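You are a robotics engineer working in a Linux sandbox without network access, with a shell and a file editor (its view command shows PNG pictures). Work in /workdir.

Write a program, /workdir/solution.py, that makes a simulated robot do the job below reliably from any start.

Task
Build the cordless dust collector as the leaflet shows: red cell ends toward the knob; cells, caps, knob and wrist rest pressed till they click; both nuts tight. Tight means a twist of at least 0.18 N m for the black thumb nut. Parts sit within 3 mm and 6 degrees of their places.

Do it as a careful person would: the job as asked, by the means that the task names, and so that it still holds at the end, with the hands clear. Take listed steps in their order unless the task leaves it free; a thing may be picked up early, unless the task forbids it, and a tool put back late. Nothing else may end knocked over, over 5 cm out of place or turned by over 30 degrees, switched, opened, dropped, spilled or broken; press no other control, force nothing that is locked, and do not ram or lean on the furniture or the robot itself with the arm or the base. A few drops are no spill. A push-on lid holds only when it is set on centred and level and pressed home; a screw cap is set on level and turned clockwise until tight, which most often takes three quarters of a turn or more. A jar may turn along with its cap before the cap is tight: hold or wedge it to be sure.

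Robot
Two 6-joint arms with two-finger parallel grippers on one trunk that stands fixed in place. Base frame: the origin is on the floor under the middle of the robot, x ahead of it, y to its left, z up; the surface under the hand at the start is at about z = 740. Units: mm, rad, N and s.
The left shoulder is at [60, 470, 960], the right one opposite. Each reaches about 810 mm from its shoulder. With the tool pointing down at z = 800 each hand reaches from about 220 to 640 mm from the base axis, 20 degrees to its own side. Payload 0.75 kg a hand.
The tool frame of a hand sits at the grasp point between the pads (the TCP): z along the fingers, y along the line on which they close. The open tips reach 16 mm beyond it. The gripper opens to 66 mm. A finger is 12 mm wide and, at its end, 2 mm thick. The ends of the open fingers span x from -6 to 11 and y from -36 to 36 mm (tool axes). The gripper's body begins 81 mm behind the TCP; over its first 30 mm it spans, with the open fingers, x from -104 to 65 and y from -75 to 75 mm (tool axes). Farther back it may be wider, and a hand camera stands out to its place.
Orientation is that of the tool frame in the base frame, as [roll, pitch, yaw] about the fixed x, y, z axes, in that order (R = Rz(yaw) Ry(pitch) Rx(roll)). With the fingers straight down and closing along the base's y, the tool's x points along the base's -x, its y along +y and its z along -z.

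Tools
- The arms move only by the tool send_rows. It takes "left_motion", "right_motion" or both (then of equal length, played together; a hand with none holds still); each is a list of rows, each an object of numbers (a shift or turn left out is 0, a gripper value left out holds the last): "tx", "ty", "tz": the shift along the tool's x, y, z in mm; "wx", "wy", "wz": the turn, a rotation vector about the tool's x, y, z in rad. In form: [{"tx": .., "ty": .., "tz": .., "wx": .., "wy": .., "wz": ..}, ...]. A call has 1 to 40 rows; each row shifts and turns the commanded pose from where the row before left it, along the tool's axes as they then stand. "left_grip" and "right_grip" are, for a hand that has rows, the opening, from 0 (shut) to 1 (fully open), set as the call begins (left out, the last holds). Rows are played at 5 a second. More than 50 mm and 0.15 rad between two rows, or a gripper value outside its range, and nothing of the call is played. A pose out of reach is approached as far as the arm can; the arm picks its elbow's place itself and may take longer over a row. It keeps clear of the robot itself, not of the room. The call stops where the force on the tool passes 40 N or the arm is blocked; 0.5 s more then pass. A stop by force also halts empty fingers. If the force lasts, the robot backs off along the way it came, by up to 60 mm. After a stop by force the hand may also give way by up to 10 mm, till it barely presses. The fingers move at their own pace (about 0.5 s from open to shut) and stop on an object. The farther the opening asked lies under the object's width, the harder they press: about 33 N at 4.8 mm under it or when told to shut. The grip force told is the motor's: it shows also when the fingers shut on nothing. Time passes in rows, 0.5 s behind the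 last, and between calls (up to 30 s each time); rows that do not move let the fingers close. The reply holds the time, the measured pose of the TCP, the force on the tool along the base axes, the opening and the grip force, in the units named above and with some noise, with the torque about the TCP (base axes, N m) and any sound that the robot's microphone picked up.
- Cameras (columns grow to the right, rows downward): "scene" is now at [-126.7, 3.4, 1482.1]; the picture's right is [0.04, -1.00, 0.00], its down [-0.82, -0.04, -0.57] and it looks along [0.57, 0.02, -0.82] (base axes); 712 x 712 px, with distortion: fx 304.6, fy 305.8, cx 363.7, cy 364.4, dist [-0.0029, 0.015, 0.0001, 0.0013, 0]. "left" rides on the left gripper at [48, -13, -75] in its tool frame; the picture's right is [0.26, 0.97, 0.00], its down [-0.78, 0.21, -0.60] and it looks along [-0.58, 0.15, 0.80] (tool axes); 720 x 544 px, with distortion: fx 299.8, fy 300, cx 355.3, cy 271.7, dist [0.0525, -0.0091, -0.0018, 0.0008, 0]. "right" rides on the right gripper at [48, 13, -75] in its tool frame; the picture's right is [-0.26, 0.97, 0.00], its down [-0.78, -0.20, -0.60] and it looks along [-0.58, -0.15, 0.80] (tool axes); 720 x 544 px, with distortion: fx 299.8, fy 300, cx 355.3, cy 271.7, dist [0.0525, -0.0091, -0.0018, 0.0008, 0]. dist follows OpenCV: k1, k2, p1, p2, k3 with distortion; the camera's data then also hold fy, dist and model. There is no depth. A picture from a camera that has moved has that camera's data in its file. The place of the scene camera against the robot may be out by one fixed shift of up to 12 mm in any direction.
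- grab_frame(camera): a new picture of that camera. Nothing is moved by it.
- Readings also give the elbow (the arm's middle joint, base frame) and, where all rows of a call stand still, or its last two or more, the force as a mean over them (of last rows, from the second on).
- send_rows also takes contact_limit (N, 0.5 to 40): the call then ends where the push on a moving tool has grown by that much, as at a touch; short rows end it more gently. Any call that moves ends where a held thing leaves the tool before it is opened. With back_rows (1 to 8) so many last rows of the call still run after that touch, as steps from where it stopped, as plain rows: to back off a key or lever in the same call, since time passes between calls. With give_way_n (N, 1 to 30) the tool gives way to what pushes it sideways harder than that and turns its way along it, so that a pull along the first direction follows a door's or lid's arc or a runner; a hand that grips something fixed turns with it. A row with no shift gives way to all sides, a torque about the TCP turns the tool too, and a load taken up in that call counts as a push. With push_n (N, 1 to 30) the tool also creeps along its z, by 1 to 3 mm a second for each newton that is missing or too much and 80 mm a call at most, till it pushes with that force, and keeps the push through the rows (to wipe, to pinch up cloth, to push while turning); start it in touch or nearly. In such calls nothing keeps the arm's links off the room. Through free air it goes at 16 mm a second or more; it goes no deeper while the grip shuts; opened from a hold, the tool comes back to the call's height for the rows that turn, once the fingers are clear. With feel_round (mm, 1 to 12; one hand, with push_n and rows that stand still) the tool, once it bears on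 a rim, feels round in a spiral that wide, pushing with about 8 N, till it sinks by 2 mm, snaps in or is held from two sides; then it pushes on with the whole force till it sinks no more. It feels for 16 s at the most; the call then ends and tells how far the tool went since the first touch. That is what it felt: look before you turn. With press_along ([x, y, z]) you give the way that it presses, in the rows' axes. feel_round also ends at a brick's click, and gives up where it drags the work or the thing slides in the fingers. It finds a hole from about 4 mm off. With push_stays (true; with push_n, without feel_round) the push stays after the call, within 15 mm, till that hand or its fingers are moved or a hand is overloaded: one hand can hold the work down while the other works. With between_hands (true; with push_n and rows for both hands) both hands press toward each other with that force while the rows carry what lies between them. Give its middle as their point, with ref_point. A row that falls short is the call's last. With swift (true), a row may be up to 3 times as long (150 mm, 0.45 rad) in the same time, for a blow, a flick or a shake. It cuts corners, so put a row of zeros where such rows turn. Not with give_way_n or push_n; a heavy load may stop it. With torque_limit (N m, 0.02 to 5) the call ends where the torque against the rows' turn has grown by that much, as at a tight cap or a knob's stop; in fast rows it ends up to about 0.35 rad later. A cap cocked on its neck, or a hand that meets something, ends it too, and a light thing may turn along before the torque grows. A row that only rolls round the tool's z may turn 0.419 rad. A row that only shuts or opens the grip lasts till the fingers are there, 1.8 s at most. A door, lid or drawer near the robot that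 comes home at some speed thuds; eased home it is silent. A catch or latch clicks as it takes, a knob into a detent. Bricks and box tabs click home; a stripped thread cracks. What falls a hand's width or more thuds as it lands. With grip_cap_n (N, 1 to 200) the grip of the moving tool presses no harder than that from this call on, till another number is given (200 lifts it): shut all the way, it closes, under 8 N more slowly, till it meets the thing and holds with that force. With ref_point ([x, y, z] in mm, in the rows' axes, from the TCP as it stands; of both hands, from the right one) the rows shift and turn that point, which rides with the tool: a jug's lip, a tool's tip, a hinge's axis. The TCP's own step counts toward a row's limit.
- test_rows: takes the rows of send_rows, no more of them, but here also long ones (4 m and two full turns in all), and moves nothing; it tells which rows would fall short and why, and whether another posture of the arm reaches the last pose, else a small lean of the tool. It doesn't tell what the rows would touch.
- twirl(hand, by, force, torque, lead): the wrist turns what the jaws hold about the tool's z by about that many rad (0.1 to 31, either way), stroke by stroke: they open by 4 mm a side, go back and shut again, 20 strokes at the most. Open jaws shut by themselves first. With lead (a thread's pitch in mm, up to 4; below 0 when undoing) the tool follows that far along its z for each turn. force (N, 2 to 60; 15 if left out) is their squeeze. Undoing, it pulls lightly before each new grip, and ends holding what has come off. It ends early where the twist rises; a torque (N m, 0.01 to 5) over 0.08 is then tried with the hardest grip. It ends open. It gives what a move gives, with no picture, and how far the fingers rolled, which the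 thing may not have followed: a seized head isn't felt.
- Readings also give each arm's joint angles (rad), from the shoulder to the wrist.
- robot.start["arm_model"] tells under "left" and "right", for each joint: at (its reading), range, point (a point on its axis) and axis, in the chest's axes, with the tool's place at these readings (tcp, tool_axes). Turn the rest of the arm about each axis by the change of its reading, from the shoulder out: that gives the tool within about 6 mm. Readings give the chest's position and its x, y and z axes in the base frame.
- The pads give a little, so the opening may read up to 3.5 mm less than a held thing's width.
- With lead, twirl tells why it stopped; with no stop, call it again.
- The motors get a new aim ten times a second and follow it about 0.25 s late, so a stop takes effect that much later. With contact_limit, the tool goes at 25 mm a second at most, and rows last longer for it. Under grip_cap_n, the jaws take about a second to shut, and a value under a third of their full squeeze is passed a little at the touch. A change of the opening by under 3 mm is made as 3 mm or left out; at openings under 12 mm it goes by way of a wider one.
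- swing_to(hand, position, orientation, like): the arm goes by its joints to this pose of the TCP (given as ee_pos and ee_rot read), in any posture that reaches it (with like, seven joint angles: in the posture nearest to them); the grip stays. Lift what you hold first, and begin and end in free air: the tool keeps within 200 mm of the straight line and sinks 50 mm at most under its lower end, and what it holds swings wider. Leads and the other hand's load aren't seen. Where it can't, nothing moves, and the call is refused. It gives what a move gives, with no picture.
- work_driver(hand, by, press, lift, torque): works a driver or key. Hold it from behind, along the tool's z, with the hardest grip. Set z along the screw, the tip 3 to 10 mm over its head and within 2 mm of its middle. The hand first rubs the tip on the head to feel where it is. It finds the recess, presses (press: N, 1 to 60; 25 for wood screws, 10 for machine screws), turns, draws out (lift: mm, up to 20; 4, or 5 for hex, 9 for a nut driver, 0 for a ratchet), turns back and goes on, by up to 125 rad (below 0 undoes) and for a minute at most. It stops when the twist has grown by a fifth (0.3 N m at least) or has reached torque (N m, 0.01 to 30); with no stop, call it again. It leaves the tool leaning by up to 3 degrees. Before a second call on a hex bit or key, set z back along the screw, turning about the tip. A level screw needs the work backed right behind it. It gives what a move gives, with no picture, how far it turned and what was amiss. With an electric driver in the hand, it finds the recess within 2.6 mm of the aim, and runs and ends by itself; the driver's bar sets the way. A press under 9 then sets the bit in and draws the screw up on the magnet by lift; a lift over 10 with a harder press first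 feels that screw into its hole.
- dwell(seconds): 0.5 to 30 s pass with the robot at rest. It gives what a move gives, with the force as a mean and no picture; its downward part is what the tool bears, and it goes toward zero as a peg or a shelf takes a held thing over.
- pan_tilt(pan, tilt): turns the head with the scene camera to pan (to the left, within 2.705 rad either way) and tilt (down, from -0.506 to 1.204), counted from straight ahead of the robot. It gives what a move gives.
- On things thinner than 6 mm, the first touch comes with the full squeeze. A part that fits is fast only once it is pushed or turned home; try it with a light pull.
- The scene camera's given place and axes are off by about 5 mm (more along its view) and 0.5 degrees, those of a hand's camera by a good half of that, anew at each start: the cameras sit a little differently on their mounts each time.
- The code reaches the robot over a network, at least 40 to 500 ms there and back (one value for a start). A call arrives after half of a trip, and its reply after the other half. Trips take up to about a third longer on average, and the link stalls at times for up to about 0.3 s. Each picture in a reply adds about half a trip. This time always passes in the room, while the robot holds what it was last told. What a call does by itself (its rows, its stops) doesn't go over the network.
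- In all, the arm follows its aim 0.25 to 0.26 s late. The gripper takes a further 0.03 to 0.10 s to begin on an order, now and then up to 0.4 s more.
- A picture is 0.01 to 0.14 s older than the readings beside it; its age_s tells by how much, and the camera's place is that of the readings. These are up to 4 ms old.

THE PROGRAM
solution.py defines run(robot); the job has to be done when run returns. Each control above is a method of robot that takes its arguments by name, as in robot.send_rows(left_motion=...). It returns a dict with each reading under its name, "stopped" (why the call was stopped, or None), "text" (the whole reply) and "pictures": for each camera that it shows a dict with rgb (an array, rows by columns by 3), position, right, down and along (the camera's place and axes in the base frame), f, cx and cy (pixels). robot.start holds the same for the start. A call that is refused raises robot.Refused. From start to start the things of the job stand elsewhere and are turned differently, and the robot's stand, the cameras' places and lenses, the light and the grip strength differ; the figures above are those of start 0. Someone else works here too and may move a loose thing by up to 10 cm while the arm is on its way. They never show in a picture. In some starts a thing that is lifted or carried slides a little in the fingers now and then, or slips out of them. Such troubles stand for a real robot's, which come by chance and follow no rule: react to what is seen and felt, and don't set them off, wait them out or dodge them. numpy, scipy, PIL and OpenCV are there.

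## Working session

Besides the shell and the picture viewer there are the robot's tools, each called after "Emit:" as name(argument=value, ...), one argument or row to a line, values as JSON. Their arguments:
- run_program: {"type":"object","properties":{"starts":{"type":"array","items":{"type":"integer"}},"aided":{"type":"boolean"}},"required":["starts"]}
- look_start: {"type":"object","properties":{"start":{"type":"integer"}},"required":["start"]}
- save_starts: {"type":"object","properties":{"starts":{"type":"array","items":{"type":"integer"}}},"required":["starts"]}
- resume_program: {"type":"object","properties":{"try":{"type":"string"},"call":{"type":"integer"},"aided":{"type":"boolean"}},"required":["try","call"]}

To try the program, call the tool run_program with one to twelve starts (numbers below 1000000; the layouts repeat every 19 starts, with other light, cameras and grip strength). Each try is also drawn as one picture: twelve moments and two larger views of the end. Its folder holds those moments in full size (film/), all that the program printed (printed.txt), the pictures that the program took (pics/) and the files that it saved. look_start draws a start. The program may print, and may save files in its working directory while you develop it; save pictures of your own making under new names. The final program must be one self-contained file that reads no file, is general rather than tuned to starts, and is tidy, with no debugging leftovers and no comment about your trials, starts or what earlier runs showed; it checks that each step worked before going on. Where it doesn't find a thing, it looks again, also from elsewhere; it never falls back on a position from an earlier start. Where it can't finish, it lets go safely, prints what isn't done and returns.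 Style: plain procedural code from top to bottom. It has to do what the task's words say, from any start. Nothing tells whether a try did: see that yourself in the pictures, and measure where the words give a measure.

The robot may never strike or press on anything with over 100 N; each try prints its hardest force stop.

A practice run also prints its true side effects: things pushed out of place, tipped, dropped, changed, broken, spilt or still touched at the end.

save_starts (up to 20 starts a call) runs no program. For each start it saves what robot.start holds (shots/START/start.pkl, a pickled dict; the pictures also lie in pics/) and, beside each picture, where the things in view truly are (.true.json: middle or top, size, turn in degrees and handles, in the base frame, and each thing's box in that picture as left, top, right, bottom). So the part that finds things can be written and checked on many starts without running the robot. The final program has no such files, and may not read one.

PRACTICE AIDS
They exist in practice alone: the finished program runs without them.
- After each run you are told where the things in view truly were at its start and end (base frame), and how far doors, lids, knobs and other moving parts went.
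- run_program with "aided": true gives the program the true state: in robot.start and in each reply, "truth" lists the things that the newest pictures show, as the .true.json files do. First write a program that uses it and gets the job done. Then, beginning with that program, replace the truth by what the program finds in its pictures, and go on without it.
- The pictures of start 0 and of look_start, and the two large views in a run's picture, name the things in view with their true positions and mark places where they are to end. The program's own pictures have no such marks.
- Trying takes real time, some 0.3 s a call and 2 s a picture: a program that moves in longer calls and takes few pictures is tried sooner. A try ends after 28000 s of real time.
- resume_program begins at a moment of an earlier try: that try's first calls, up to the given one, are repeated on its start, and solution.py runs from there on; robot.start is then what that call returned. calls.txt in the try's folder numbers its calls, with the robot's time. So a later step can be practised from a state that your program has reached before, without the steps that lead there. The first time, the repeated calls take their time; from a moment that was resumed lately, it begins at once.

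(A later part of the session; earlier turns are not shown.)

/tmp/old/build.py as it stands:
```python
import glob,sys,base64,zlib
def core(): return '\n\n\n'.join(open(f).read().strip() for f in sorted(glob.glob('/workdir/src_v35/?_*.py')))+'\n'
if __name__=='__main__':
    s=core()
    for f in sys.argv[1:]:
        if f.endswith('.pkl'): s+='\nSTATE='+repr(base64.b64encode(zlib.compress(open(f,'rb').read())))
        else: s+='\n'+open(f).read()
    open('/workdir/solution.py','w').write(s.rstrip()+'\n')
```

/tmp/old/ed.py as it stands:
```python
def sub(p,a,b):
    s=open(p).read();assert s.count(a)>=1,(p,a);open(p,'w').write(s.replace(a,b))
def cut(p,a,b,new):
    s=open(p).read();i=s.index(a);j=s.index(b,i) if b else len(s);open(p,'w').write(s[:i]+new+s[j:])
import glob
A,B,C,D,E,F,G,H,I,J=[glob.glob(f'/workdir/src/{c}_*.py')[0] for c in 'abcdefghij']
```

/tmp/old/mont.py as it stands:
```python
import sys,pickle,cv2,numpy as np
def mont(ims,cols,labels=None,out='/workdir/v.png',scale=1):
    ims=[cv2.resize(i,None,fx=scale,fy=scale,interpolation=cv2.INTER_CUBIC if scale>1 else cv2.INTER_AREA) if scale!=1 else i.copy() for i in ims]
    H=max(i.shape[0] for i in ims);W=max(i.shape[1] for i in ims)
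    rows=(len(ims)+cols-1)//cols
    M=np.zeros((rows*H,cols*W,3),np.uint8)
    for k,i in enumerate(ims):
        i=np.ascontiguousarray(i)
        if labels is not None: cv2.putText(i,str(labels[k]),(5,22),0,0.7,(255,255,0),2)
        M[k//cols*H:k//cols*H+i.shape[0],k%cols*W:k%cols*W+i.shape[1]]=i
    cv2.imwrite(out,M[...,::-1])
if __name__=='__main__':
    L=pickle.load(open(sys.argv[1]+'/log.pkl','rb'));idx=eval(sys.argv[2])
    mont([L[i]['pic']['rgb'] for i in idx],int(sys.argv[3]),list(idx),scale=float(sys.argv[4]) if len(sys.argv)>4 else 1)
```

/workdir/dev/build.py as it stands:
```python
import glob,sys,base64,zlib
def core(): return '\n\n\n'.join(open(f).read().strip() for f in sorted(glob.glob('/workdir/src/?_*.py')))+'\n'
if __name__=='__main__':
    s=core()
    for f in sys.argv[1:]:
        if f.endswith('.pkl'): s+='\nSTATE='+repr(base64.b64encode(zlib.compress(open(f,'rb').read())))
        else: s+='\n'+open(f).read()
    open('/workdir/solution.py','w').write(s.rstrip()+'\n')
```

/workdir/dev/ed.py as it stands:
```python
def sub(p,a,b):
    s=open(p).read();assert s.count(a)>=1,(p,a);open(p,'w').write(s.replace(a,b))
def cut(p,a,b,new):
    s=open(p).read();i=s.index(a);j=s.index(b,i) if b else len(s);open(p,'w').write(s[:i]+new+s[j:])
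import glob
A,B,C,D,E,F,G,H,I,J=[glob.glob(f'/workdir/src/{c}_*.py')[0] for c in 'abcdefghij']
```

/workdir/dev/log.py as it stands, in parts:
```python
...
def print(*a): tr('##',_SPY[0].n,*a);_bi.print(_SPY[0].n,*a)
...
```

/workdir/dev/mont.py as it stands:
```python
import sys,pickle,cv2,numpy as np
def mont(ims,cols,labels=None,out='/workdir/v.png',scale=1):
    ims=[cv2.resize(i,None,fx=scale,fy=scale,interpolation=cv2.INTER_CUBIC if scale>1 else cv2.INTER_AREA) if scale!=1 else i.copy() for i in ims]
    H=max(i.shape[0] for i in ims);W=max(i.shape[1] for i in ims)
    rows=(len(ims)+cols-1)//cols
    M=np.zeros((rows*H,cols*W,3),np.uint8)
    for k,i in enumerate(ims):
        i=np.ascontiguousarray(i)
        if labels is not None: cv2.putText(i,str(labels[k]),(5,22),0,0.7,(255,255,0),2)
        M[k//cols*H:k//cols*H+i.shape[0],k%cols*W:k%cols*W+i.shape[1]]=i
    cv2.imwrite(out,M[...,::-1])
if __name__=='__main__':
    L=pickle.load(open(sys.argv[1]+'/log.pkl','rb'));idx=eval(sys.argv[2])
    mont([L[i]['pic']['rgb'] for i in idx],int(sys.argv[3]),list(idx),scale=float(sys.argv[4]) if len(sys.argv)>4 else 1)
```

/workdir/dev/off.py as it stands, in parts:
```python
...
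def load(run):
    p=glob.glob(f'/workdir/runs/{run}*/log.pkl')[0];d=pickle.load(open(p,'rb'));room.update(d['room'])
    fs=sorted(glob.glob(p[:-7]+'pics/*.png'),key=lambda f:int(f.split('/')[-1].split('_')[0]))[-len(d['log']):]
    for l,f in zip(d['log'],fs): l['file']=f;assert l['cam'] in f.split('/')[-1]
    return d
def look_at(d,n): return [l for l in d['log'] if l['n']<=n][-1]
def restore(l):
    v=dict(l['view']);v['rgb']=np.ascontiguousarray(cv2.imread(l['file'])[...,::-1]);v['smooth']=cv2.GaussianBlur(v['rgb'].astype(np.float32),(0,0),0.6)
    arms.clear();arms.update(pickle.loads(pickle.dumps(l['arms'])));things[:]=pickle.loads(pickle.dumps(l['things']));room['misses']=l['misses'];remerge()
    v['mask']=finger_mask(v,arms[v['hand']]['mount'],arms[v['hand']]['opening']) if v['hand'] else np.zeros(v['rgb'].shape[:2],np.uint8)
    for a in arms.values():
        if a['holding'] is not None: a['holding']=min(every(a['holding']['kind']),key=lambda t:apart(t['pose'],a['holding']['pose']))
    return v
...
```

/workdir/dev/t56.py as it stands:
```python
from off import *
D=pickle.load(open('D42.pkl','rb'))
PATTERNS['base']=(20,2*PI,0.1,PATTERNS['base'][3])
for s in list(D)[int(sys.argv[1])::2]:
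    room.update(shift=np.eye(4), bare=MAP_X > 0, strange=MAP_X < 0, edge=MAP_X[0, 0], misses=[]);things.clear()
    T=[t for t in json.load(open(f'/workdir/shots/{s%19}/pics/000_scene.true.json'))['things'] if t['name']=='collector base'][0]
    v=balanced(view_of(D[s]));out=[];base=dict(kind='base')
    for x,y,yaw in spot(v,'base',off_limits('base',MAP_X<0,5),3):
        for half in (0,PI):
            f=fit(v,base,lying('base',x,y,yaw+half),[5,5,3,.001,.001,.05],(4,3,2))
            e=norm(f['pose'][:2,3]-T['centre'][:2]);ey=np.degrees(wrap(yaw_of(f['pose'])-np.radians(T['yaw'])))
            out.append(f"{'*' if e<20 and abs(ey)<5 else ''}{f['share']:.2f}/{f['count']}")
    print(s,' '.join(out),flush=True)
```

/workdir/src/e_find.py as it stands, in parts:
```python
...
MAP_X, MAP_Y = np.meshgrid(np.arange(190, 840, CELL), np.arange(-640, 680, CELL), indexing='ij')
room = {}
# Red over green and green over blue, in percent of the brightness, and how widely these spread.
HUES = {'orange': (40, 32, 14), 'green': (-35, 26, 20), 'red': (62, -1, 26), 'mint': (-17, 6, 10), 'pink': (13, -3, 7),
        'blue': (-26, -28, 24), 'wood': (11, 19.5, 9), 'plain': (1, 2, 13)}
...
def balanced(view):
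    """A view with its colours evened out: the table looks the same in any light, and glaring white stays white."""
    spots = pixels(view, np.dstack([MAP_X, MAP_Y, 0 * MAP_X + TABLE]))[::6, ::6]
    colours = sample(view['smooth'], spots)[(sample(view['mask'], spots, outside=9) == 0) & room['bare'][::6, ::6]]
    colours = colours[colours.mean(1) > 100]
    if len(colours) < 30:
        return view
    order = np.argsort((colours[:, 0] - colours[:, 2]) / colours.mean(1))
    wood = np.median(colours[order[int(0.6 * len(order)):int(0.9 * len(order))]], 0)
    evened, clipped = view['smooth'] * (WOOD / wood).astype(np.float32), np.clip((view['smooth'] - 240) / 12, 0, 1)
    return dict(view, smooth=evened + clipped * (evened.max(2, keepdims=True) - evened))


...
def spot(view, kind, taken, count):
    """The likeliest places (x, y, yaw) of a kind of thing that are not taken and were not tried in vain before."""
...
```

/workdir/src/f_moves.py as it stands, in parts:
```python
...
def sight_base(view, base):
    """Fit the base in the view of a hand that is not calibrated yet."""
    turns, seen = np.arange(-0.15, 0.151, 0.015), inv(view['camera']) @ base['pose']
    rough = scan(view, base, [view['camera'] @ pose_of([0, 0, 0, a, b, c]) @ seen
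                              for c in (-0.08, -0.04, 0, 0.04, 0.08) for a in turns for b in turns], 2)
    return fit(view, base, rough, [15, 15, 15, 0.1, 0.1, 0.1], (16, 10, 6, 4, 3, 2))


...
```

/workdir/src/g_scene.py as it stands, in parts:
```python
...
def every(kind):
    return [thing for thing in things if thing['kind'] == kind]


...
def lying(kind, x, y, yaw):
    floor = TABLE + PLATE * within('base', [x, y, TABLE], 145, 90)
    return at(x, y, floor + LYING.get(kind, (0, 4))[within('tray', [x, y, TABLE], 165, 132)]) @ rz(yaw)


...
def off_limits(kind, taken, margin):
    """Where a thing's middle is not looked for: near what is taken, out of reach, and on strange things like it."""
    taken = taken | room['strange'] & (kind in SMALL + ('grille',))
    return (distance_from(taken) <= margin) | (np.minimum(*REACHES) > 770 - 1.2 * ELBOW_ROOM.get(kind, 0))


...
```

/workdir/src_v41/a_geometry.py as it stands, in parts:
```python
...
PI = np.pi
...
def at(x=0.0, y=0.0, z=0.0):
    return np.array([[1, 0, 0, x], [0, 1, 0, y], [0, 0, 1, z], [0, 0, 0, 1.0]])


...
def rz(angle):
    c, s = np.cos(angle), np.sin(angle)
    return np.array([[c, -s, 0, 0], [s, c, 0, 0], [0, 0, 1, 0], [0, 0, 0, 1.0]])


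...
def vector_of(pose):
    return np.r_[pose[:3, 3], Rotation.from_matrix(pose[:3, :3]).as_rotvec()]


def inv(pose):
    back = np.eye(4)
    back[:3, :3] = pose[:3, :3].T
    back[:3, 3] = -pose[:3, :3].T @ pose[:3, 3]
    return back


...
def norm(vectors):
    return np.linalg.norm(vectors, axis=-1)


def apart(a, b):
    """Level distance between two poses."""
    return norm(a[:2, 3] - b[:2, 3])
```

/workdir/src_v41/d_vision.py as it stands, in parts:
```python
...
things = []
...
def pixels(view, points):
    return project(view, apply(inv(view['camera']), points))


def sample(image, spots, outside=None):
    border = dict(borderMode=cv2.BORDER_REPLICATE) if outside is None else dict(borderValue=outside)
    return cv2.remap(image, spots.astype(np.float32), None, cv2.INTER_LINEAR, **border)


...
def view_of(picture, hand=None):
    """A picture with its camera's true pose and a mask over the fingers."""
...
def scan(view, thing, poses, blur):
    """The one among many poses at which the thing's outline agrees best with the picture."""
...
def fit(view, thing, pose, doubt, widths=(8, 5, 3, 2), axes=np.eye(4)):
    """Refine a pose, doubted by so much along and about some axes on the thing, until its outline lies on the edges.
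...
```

```bash
cd /workdir/dev; cat > t58.py <<'EOF'
from off import *
D=pickle.load(open('D42.pkl','rb'));np.set_printoptions(precision=0)
rows=[]
for s in D:
    room.update(shift=np.eye(4), bare=MAP_X > 0, strange=MAP_X < 0, edge=MAP_X[0, 0], misses=[]);things.clear()
    g={t['name']:t['centre'] for t in json.load(open(f'/workdir/shots/{s%19}/pics/000_scene.true.json'))['things']}
    v0=view_of(D[s]);v=balanced(v0)
    def col(v,x,y,z=745,r=4):
        return np.median(sample(v['smooth'],pixels(v,np.array([[[x+a,y+b,z] for a in np.linspace(-r,r,7) for b in np.linspace(-r,r,7)]],float))).reshape(-1,3),0)
    def uv(c): l=c.mean()+10;return np.array([100*(c[0]-c[1])/l,100*(c[1]-c[2])/l])
    W=g['wrist rest'];c=col(v,W[0],W[1],786,10)
    rows.append((norm(uv(c)-[13,-3]),s,col(v0,W[0],W[1],786,10),c,uv(c)))
for r in sorted(rows,key=lambda r:-r[0])[:14]: print(round(r[0],1),*r[1:])
print(np.mean([r[4] for r in rows],0))
EOF
python3 t58.py
```

```text
12.3 68 [188. 217. 255.] [230. 196. 230.] [ 15. -15.]
10.6 1026 [236. 234. 255.] [236. 204. 236.] [ 14. -14.]
6.9 1018 [240. 214. 226.] [237. 203. 196.] [15.  4.]
6.9 1003 [255. 230. 240.] [218. 189. 181.] [14.  4.]
6.7 60 [255. 238. 242.] [218. 203. 205.] [ 7. -1.]
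6.4 50 [249. 228. 239.] [228. 196. 189.] [15.  3.]
6.4 1027 [236. 211. 228.] [229. 192. 189.] [17.  2.]
6.2 75 [201. 177. 182.] [229. 198. 191.] [15.  3.]
6.2 46 [241. 208. 211.] [235. 200. 195.] [16.  2.]
6.2 73 [231. 196. 207.] [228. 193. 188.] [16.  2.]
6.1 65 [240. 213. 211.] [229. 201. 194.] [13.  3.]
6.1 62 [218. 190. 197.] [233. 200. 194.] [15.  3.]
6.1 1039 [252. 225. 229.] [232. 204. 197.] [13.  3.]
6.1 1015 [235. 206. 214.] [235. 203. 197.] [15.  3.]
[15.  1.]
```

```bash
cd /workdir/dev; cat > e65.py <<'EOF'
import sys; sys.path.insert(0,'/workdir/dev')
from ed import *
sub(E,'''    return dict(view, smooth=evened + clipped * (evened.max(2, keepdims=True) - evened))
''','''    lifted = evened + clipped * (evened.max(2, keepdims=True) - evened)
    return dict(view, smooth=np.maximum(evened, lifted.min(2, keepdims=True)))
''')
sub(E,"'pink': (13, -3, 7)","'pink': (14, -1, 7)")
EOF
python3 e65.py; python3 t58.py | head -5;  (python3 t57.py 0 > /tmp/a.txt & python3 t57.py 1 > /tmp/b.txt; wait); sort -n /tmp/a.txt /tmp/b.txt | grep '[~:]' | awk '$1<1000 || /rest|cap|knob/';  (python3 t56.py 0 > /tmp/a.txt & python3 t56.py 1 > /tmp/b.txt; wait); sort -k2 /tmp/a.txt /tmp/b.txt | head -6
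```

```text
7.0 60 [255. 238. 242.] [218. 203. 203.] [7. 0.]
6.9 1018 [240. 214. 226.] [237. 203. 196.] [15.  4.]
6.9 1003 [255. 230. 240.] [218. 189. 181.] [14.  4.]
6.4 50 [249. 228. 239.] [228. 196. 189.] [15.  3.]
6.4 1027 [236. 211. 228.] [229. 192. 189.] [17.  2.]
44 [-2. -7.] edge 266.0 housing~18
55 [-3. -3.] edge 222.0 grille~20
76 [1. 2.] edge 224.0 grille~21
1036 *0.62/90 0.40/59 0.24/26 0.12/14 0.19/25 0.20/29
1030 *0.70/115 0.32/58 0.19/25 0.14/18 0.22/31 0.13/18
1014 *0.73/125 0.28/47 0.20/24 0.14/16 0.30/40 0.26/37
1027 *0.78/112 0.35/46 0.16/23 0.19/29 0.26/31 0.13/16
1017 *0.78/120 0.42/59 0.22/34 0.17/26 0.29/34 0.30/36
1033 *0.79/138 0.21/34 0.19/22 0.17/20 0.20/31 0.15/25
```

```bash
cd /workdir/dev; cat > t59.py <<'EOF'
from off import *
# hand-view base finding, and tray fits in hover views
for run,ns in (('041_start68',[7,10,33]),('041_start64',[7,9,19]),('041_start65',[7,9,19])):
    d=load(run)
    for n in ns:
        l=look_at(d,n);v=restore(l);things.clear();room.update(bare=MAP_X>0,strange=MAP_X<0,misses=[]);v=balanced(v);out=[];t0=time.time()
        for x,y,yaw in spot(v,'base',off_limits('base',MAP_X<0,5),3):
            for turn in (0,PI):
                b=dict(kind='base',pose=lying('base',x,y,yaw+turn));f=sight_base(v,b);out.append(f"({x:.0f},{y:.0f},{np.degrees(yaw+turn):.0f}) {f['share']:.2f}/{f['count']}")
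        print(run,l['n'],l['cam'],round(time.time()-t0,1),*out)
EOF
python3 t59.py
cat > t60.py <<'EOF'
from off import *
for run in sys.argv[1:]:
    d=load(run);print(run);k=0
    for l in d['log']:
        if l['cam']=='scene' or not l['fits'] or l['fits'][0]['kind']=='base' or l['arms'][l['cam']]['holding'] is not None: continue
        v=restore(l)
        for i,t in enumerate(every('tray')):
            if apart(t['pose'],l['fits'][0]['pose'])<230:
                f=fit(v,t,t['pose'],[5,5,1,.003,.003,.02],(16,10,6,4,3,2))
                steps=np.arange(-12,12.1,1.5);r=scan(v,t,[at(x,y)@t['pose']@rz(a) for a in np.arange(-4,5)*.01 for x in steps for y in steps],1.5);g=fit(v,t,r,[3,3,1,.003,.003,.01],(5,3,2))
                print('  ',l['n'],l['fits'][0]['kind'],i,f"{f['share']:.2f}/{f['count']}",(vector_of(inv(t['pose'])@f['pose'])*[1,1,1,57,57,57])[[0,1,5]].round(1),'|',f"{g['share']:.2f}/{g['count']}",(vector_of(inv(t['pose'])@g['pose'])*[1,1,1,57,57,57])[[0,1,5]].round(1))
EOF
python3 t60.py 041_start70 041_start60
```

```text
041_start68 7 right 1.6 (494,-312,0) 0.34/116 (494,-312,180) 0.32/94 (702,-264,172) 0.22/36 (702,-264,352) 0.33/50 (598,-454,120) 0.10/25 (598,-454,300) 0.16/41
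041_start68 10 left 1.6 (598,-262,264) 0.21/71 (598,-262,444) 0.19/53 (682,-630,184) 0.23/32 (682,-630,364) 0.28/37 (300,-576,260) 0.33/28 (300,-576,440) 0.23/25
041_start68 33 right 1.7 (494,-312,0) 0.34/111 (494,-312,180) 0.30/87 (702,-262,172) 0.26/46 (702,-262,352) 0.31/47 (598,-454,120) 0.08/20 (598,-454,300) 0.13/36
041_start64 7 left 1.5 (440,-64,272) 0.98/372 (440,-64,452) 0.27/109 (556,-372,96) 0.38/55 (556,-372,276) 0.42/35 (698,134,348) 0.24/26 (698,134,528) 0.29/31
041_start64 9 left 1.5 (446,-54,272) 0.94/356 (446,-54,452) 0.21/86 (360,-502,88) 0.18/27 (360,-502,268) 0.16/17 (524,-250,268) 0.17/44 (524,-250,448) 0.20/28
041_start64 18 right 1.4 (452,-40,276) 0.97/385 (452,-40,456) 0.26/115 (750,580,272) 0.30/13 (750,580,452) 0.25/17 (824,386,268) 0.34/39 (824,386,448) 0.22/32
041_start65 7 left 1.4 (418,154,200) 0.98/391 (418,154,380) 0.29/114 (742,-522,120) 0.00/0 (742,-522,300) 0.14/17 (570,-124,272) 0.35/46 (570,-124,452) 0.33/37
041_start65 9 left 1.4 (500,-106,272) 0.24/33 (500,-106,452) 0.26/28 (262,-498,264) 0.23/10 (262,-498,444) 0.26/10 (302,-150,96) 0.15/26 (302,-150,276) 0.19/18
041_start65 18 right 1.4 (428,148,200) 0.98/354 (428,148,380) 0.30/108 (822,548,268) 0.29/35 (822,548,448) 0.32/39 (678,506,40) 0.22/31 (678,506,220) 0.27/34
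041_start70
   46 rotor 1 0.61/19 [ 9.2 -5.2  0.2] | 0.95/36 [ 8.7 13.8  0.6]
   66 rotor 1 0.92/47 [4.9 9.1 0.7] | 0.85/41 [-9.5  8.8  0.7]
   69 rotor 1 0.87/40 [5.  9.6 0.6] | 0.87/40 [5.3 9.5 0.6]
   98 rotor 1 0.00/0 [0. 0. 0.] | 0.00/0 [-12.  -12.   -2.3]
   123 rotor 1 0.74/29 [-2.1  5.6  0.1] | 0.93/43 [ 7.7 10.6  0.4]
   150 cap 1 0.76/41 [ 6.9  3.7 -0.4] | 0.90/53 [10.1 10.5  0.7]
   169 cap 1 0.98/52 [5.6 8.7 0.6] | 0.96/49 [-10.8   8.5   0.6]
   199 cap 1 0.98/54 [6.3 7.7 0.5] | 0.98/54 [7.6 8.3 0.5]
   221 cap 1 0.76/38 [6.9 3.4 0.5] | 0.94/49 [ 7.2 10.1  0.5]
   247 cell 1 0.76/35 [ 5.6  9.  -0.2] | 0.93/40 [7.8 8.1 0.5]
   272 cell 1 0.97/34 [ 6.8  8.5 -0.6] | 0.97/33 [ 8.3 10.  -0.6]
   299 cell 1 0.44/7 [0.  4.5 0.2] | 0.71/10 [ 0.  10.9 -2. ]
   314 cell 1 0.66/46 [5.4 5.3 0.1] | 0.98/64 [ 8.4 10.2  0.3]
   338 knob 1 0.90/60 [ 8.5 10.7  1.1] | 0.98/64 [-6.1 12.6  0.3]
   363 rest 1 0.73/35 [ 9.4  9.8 -0.7] | 0.93/42 [10.7 -0.3  0.4]
   392 housing 0 1.00/12 [ 0.  -2.1 -0.4] | 1.00/12 [-12.2  -1.5  -1.9]
   428 filter 0 0.67/33 [-1.1 -2.1 -0.8] | 1.00/50 [-14.   -2.1  -0.7]
   459 grille 0 0.95/38 [ 2.5 -1.1 -0.6] | 0.93/43 [-10.3  -0.7  -0.7]
   487 nut 1 0.23/7 [8.3 1.2 0.6] | 0.76/26 [6.1 9.6 1.8]
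   501 nut 1 0.13/7 [-0.4  2.3 -0.2] | 0.85/46 [10.2 10.5  0.6]
   646 nut 1 0.19/6 [ 8.7 -0.5  1.2] | 0.69/25 [7.  9.8 2. ]
   661 nut 1 0.04/1 [9.  1.4 0.7] | 0.66/23 [ 8.6 10.8  1.5]
   676 nut 1 0.58/42 [10.6  4.5  0.6] | 0.92/70 [10.7 13.4  0.8]
   692 nut 1 0.63/63 [9.8 4.6 0.7] | 0.91/88 [ 3.8 11.6  0.8]
   695 nut 1 0.38/11 [-0.9  1.3 -0.1] | 0.67/22 [ 8.3 10.4  1.8]
041_start60
   48 rotor 0 0.00/0 [0. 0. 0.] | 0.00/0 [10.5 10.5 -0.6]
   76 rotor 0 0.91/32 [ 3.3 11.  -0.3] | 0.91/32 [ 3.2 11.  -0.3]
   132 cap 0 0.92/59 [ 5.6  6.7 -0.1] | 0.87/53 [ 2.1  5.  -0.3]
   162 cap 0 0.95/53 [ 1.5  5.4 -0.3] | 0.95/53 [ 1.7  5.5 -0.3]
   190 cap 0 0.89/95 [ 5.1  5.3 -0.3] | 0.80/86 [ 4.   8.3 -0.6]
   219 cell 0 1.00/14 [ 1.6  8.3 -0.2] | 1.00/13 [12.   8.4 -0.3]
   243 cell 0 0.83/63 [-0.   5.4 -0.4] | 0.76/56 [10.9  8.2 -0.4]
   267 cell 0 1.00/22 [-0.  10.8 -0.5] | 1.00/22 [ 9.  11.6 -0.9]
   293 knob 0 0.85/60 [8.9 6.4 0.3] | 0.93/63 [ 5.8  9.3 -0.4]
   318 rest 0 0.84/43 [ 9.3  4.4 -0.2] | 0.86/44 [ 9.4  3.9 -0.3]
   348 housing 1 0.04/2 [-4.1 -0.  -0.5] | 0.56/23 [-15.   11.3  -2. ]
   378 filter 1 0.66/29 [ 0.  -2.7 -0.2] | 0.69/29 [12.  -2.7 -0.3]
   406 grille 1 0.96/26 [-0.4 -1.1 -0.1] | 0.89/48 [-13.7  -0.6   0. ]
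   434 nut 0 0.98/57 [ 2.9 10.2 -0.5] | 0.97/58 [ 2.5 10.4 -0.5]
   437 nut 0 0.86/68 [8.7 7.2 0.5] | 0.97/78 [ 7.8  9.3 -0.4]
   448 nut 0 0.96/54 [ 5.3 13.5  0.1] | 0.82/46 [ 3.9 12.3  0.9]
   648 nut 0 0.77/55 [ 5.6  5.2 -0.2] | 1.00/70 [10.4 11.4 -0.7]
```

```bash
cd /workdir; ls; wc -l src/*.py; cat src/a_geometry.py src/b_arm.py
```

```text
__pycache__
dev
pics
runs
shots
solution.py
src
src_v35
src_v38
src_v40
src_v41
start0
v.png
v1.png
v2.png
v3.png
   80 src/a_geometry.py
  199 src/b_arm.py
  108 src/c_shapes.py
  244 src/d_vision.py
  146 src/e_find.py
  185 src/f_moves.py
  290 src/g_scene.py
  230 src/h_plan.py
  366 src/i_hands.py
  105 src/j_job.py
 1953 total
"""Build the cordless dust collector with two soft arms and their cameras.

The scene camera finds the parts roughly. Shape models fitted to the hand cameras' pictures place them exactly, on the
table and in the fingers, and pictures of the base calibrate the arms. Poses are 4 x 4 matrices in mm and rad.
"""
import cv2
import numpy as np
from scipy.optimize import least_squares
from scipy.spatial import ConvexHull
from scipy.spatial.transform import Rotation

HANDS = ('left', 'right')
TABLE = 740.0
PI = np.pi


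class Trouble(Exception):
    """A step that could not be done."""


# ---------------------------------------------------------------- poses

def at(x=0.0, y=0.0, z=0.0):
    return np.array([[1, 0, 0, x], [0, 1, 0, y], [0, 0, 1, z], [0, 0, 0, 1.0]])


def rx(angle):
    c, s = np.cos(angle), np.sin(angle)
    return np.array([[1, 0, 0, 0], [0, c, -s, 0], [0, s, c, 0], [0, 0, 0, 1.0]])


def ry(angle):
    c, s = np.cos(angle), np.sin(angle)
    return np.array([[c, 0, s, 0], [0, 1, 0, 0], [-s, 0, c, 0], [0, 0, 0, 1.0]])


def rz(angle):
    c, s = np.cos(angle), np.sin(angle)
    return np.array([[c, -s, 0, 0], [s, c, 0, 0], [0, 0, 1, 0], [0, 0, 0, 1.0]])


def pose_of(vector):
    """Pose from a shift and a rotation vector."""
    pose = at(*vector[:3])
    pose[:3, :3] = cv2.Rodrigues(np.array(vector[3:], float))[0]
    return pose


def vector_of(pose):
    return np.r_[pose[:3, 3], Rotation.from_matrix(pose[:3, :3]).as_rotvec()]


def inv(pose):
    back = np.eye(4)
    back[:3, :3] = pose[:3, :3].T
    back[:3, 3] = -pose[:3, :3].T @ pose[:3, 3]
    return back


def apply(pose, points):
    return np.asarray(points, float) @ pose[:3, :3].T + pose[:3, 3]


def yaw_of(pose):
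    return np.arctan2(pose[1, 0], pose[0, 0])


def wrap(angle):
    return (angle + PI) % (2 * PI) - PI


def norm(vectors):
    return np.linalg.norm(vectors, axis=-1)


def apart(a, b):
    """Level distance between two poses."""
    return norm(a[:2, 3] - b[:2, 3])


# ---------------------------------------------------------------- arms

SHOULDER = {'left': np.array([60, 470, 960.0]), 'right': np.array([60, -470, 960.0])}
SIDE = {'left': -1, 'right': 1}
UPPER_ARM, FOREARM, WRIST = (59.55, 0, 300.0), 300.0, 199.8
LOWEST = np.array([-2.9, -1.7, 0.30, -2.0, 0.22, -2.97])
HIGHEST = np.array([2.9, 1.18, 2.9, 2.0, 2.12, 2.97])
STIFFNESS = np.array([43, 265, 227, 10, 37, 10.4])
FULL_OPENING = 66.0

arms = {}


def joint_frames(hand, q):
    s = SIDE[hand]
    frames = [at(*SHOULDER[hand])]
    for link in (rz(s * q[0]), ry(q[1]) @ at(*UPPER_ARM), ry(q[2]) @ at(z=FOREARM), rz(s * q[3]), ry(q[4]),
                 rz(s * q[5]) @ at(z=WRIST)):
        frames.append(frames[-1] @ link)
    return frames


def forward(hand, q):
    return joint_frames(hand, q)[-1]


def joints_for(hand, pose):
    """Joint angles with the elbow up and the wrist bent down, or None out of reach."""
    x, y, z = pose[:3, 3] - WRIST * pose[:3, 2] - SHOULDER[hand]
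    upper, crank = np.hypot(UPPER_ARM[0], UPPER_ARM[2]), np.arctan2(UPPER_ARM[0], UPPER_ARM[2])
    cosine = (x * x + y * y + z * z - upper ** 2 - FOREARM ** 2) / (2 * upper * FOREARM)
    if abs(cosine) > 1:
        return None
    waist, bend = np.arctan2(y, x), np.arccos(cosine)
    lift = np.arctan2(np.hypot(x, y), z) - np.arctan2(FOREARM * np.sin(bend), upper + FOREARM * cosine)
    m = (rz(waist) @ ry(lift + bend)).T[:3, :3] @ pose[:3, :3]
    s = SIDE[hand]
    return np.array([s * waist, lift - crank, bend + crank, s * np.arctan2(m[1, 2], m[0, 2]),
                     np.arccos(np.clip(m[2, 2], -1, 1)), s * np.arctan2(m[2, 1], -m[2, 0])])


def jacobian(hand, q):
    """Motion of the TCP (m, rad) per joint."""
    frames, s = joint_frames(hand, q), SIDE[hand]
    axes = np.array([s * f[:3, 2] if j in (0, 3, 5) else f[:3, 1] for j, f in enumerate(frames[:6])])
    levers = (frames[6][:3, 3] - np.array([f[:3, 3] for f in frames[:6]])) / 1000
    return np.c_[np.cross(axes, levers), axes].T


def tool(hand, q=None):
    """Where the tool truly is at the present joint readings, or at others."""
    arm = arms[hand]
    return at(*arm['shift']) @ forward(hand, (arm['q'] if q is None else q) + arm['offset'])


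def height_over(hand, pose):
    return tool(hand)[2, 3] - pose[2, 3]


def readings_for(hand, pose, limited=True):
    """What the joints read when the tool truly has this pose, or None if the arm cannot take it."""
    q = joints_for(hand, at(*-arms[hand]['shift']) @ pose)
    if q is None:
        return None
    q = q - arms[hand]['offset']
    return q if not limited or np.all((q > LOWEST) & (q < HIGHEST)) else None


def note(reply):
    for hand, arm in arms.items():
        pose = at(*reply[hand + '_ee_pos'])
        pose[:3, :3] = Rotation.from_euler('xyz', reply[hand + '_ee_rot']).as_matrix()
        q = joints_for(hand, pose)
        arm['q'] = np.delete(reply[hand + '_joint angles'], 2) if q is None else q
        arm['opening'] = reply[hand + '_opening']
        arm['force'] = np.array(reply[hand + '_wrist_force'])
    return reply


def sag(q):
    return np.array([0, 6.0 + 20 * np.sin(q[1] + 0.2), 11, 0, 1, 0]) / 1000


def friction(q):
    """How far each joint's aim has to lead before the joint moves."""
    return np.array([3.0, 7.4 + 8.5 * np.sin(q[1] + 0.2), 7.5, 4.0, 3.8, 6.5]) / 1000


def at_rest(hand, force=(0, 0, 0)):
    """The commanded pose that keeps an arm where it is, pressing with some force."""
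    q = arms[hand]['q']
    return forward(hand, q - sag(q) + arms[hand]['trim'] + jacobian(hand, q)[:3].T @ force / STIFFNESS)


def swing(robot, hand, q):
    """Go through free air by the joints; afterwards the commanded pose is known exactly."""
    arm = arms[hand]
    aim = forward(hand, q - sag(q))
    try:
        note(robot.swing_to(hand=hand, position=aim[:3, 3].tolist(), like=np.insert(q, 2, 0).tolist(),
                            orientation=Rotation.from_matrix(aim[:3, :3]).as_euler('xyz').tolist()))
        arm.update(aim=aim, trim=np.zeros(6), synced=True)
    except robot.Refused:
        arm['aim'] = at_rest(hand)


def play(robot, hand, aims, opening=None, **options):
    """Send commanded poses as rows; returns the last reply."""
    arm = arms[hand]
    rows, last = [], arm['aim']
    for aim in aims:
        step = vector_of(inv(last) @ aim)
        count = int(max(norm(step[:3]) / 48, norm(step[3:]) / 0.145)) + 1
        start = last
        for i in range(1, count + 1):
            pose = start @ pose_of(step * i / count)
            rows.append(dict(zip(('tx', 'ty', 'tz', 'wx', 'wy', 'wz'), vector_of(inv(last) @ pose).tolist())))
            last = pose
    if opening is not None:
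        options[hand + '_grip'] = float(np.clip(opening / FULL_OPENING, 0, 1))
    for i in range(0, len(rows), 40):
        reply = note(robot.send_rows(**{hand + '_motion': rows[i:i + 40]}, **options))
        arm['clicked'] |= 'heard: snap' in reply['text']
        arm['aim'] = last
        if reply['stopped'] or 'push_n' in options:
            arm.update(aim=at_rest(hand), synced=False)
            break
        if 'out of reach' in reply['text']:
            arm.update(aim=at_rest(hand, -arm['force'] * [0, 0, 1]), synced=False)
            break
    if arm['holding'] is not None and 'left the tool' in str(reply['stopped']):
        raise Trouble(f'the {arm["holding"]["kind"]} slipped out')
    return reply


def follow(robot, hand, path, opening=None, free=True, **options):
    """Lead the joints along a path, ahead of their sag and friction. In free air, learn from where they stop."""
    arm = arms[hand]
    start, aims = arm['q'], []
    for before, q in zip([start] + path, path):
        way = np.clip((q - before) / 0.001, -1, 1)
        aims.append(forward(hand, q - sag(q) + friction(q) * way + arm['trim']))
    reply = play(robot, hand, aims, opening, **options)
    if free and not reply['stopped']:
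        short = path[-1] - arm['q']
        moved = abs(arm['q'] - start) > 0.0008
        driven = abs(way) > 0.99
        trim = arm['trim'] + np.where(moved, 0.6 * short, 0.0015 * way) * driven
        arm['trim'] = trim / max(1, abs(trim).max() / 0.03)
    return reply


def line(hand, goal, step):
    """Joint readings along the straight way to a pose."""
    start = tool(hand)
    change = vector_of(inv(start) @ goal)
    count = int(max(norm(change[:3]) / step, norm(change[3:]) / 0.1)) + 1
    path = [readings_for(hand, start @ pose_of(change * i / count), False) for i in range(1, count + 1)]
    if any(q is None for q in path):
        raise Trouble('a pose is out of reach')
    return list(np.unwrap([arms[hand]['q']] + path, axis=0)[1:])


def glide(robot, hand, goal, step=25.0, **options):
    return follow(robot, hand, line(hand, goal, step), **options)


def settle(robot, hand, goal, near, tries=5):
    """Correct until the TCP is that near its goal sideways; height counts less."""
    for _ in range(tries):
        if norm((goal[:3, 3] - tool(hand)[:3, 3]) * [1, 1, 0.35]) < near:
            break
        glide(robot, hand, goal)


def pressing(hand, pose, force):
    """Joint angles so far beyond a pose that the arm presses there with about that force, given as a vector."""
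    q = line(hand, pose, 100)[-1]
    return q + jacobian(hand, q)[:3].T @ force / STIFFNESS


def push(robot, hand, goal, force):
    path = [pressing(hand, goal, [0, 0, -force * share]) for share in (1 / 3, 2 / 3, 1)]
    return follow(robot, hand, path, free=False)


def sway(robot, hand, goal, turn):
    """Press down, turn to and fro and rock lengthwise, so that the free end of a part passes over what takes it."""
    pad, along = at(*(goal @ PAD)[:3, 3]), goal[:3, 0] * [1, 1, 0]
    path = [pressing(hand, pad @ rz(turn * np.sin(3 * t)) @ inv(pad) @ goal, 2.5 * np.sin(t) * along - [0, 0, 5])
            for t in np.linspace(0, 2 * PI, 39)]
    return follow(robot, hand, path, free=False)


def fingers(robot, hand, opening=None, **options):
    """Let the arm come to rest where it is, and move the fingers."""
    return play(robot, hand, [at_rest(hand)] * 3, opening, **options)
```

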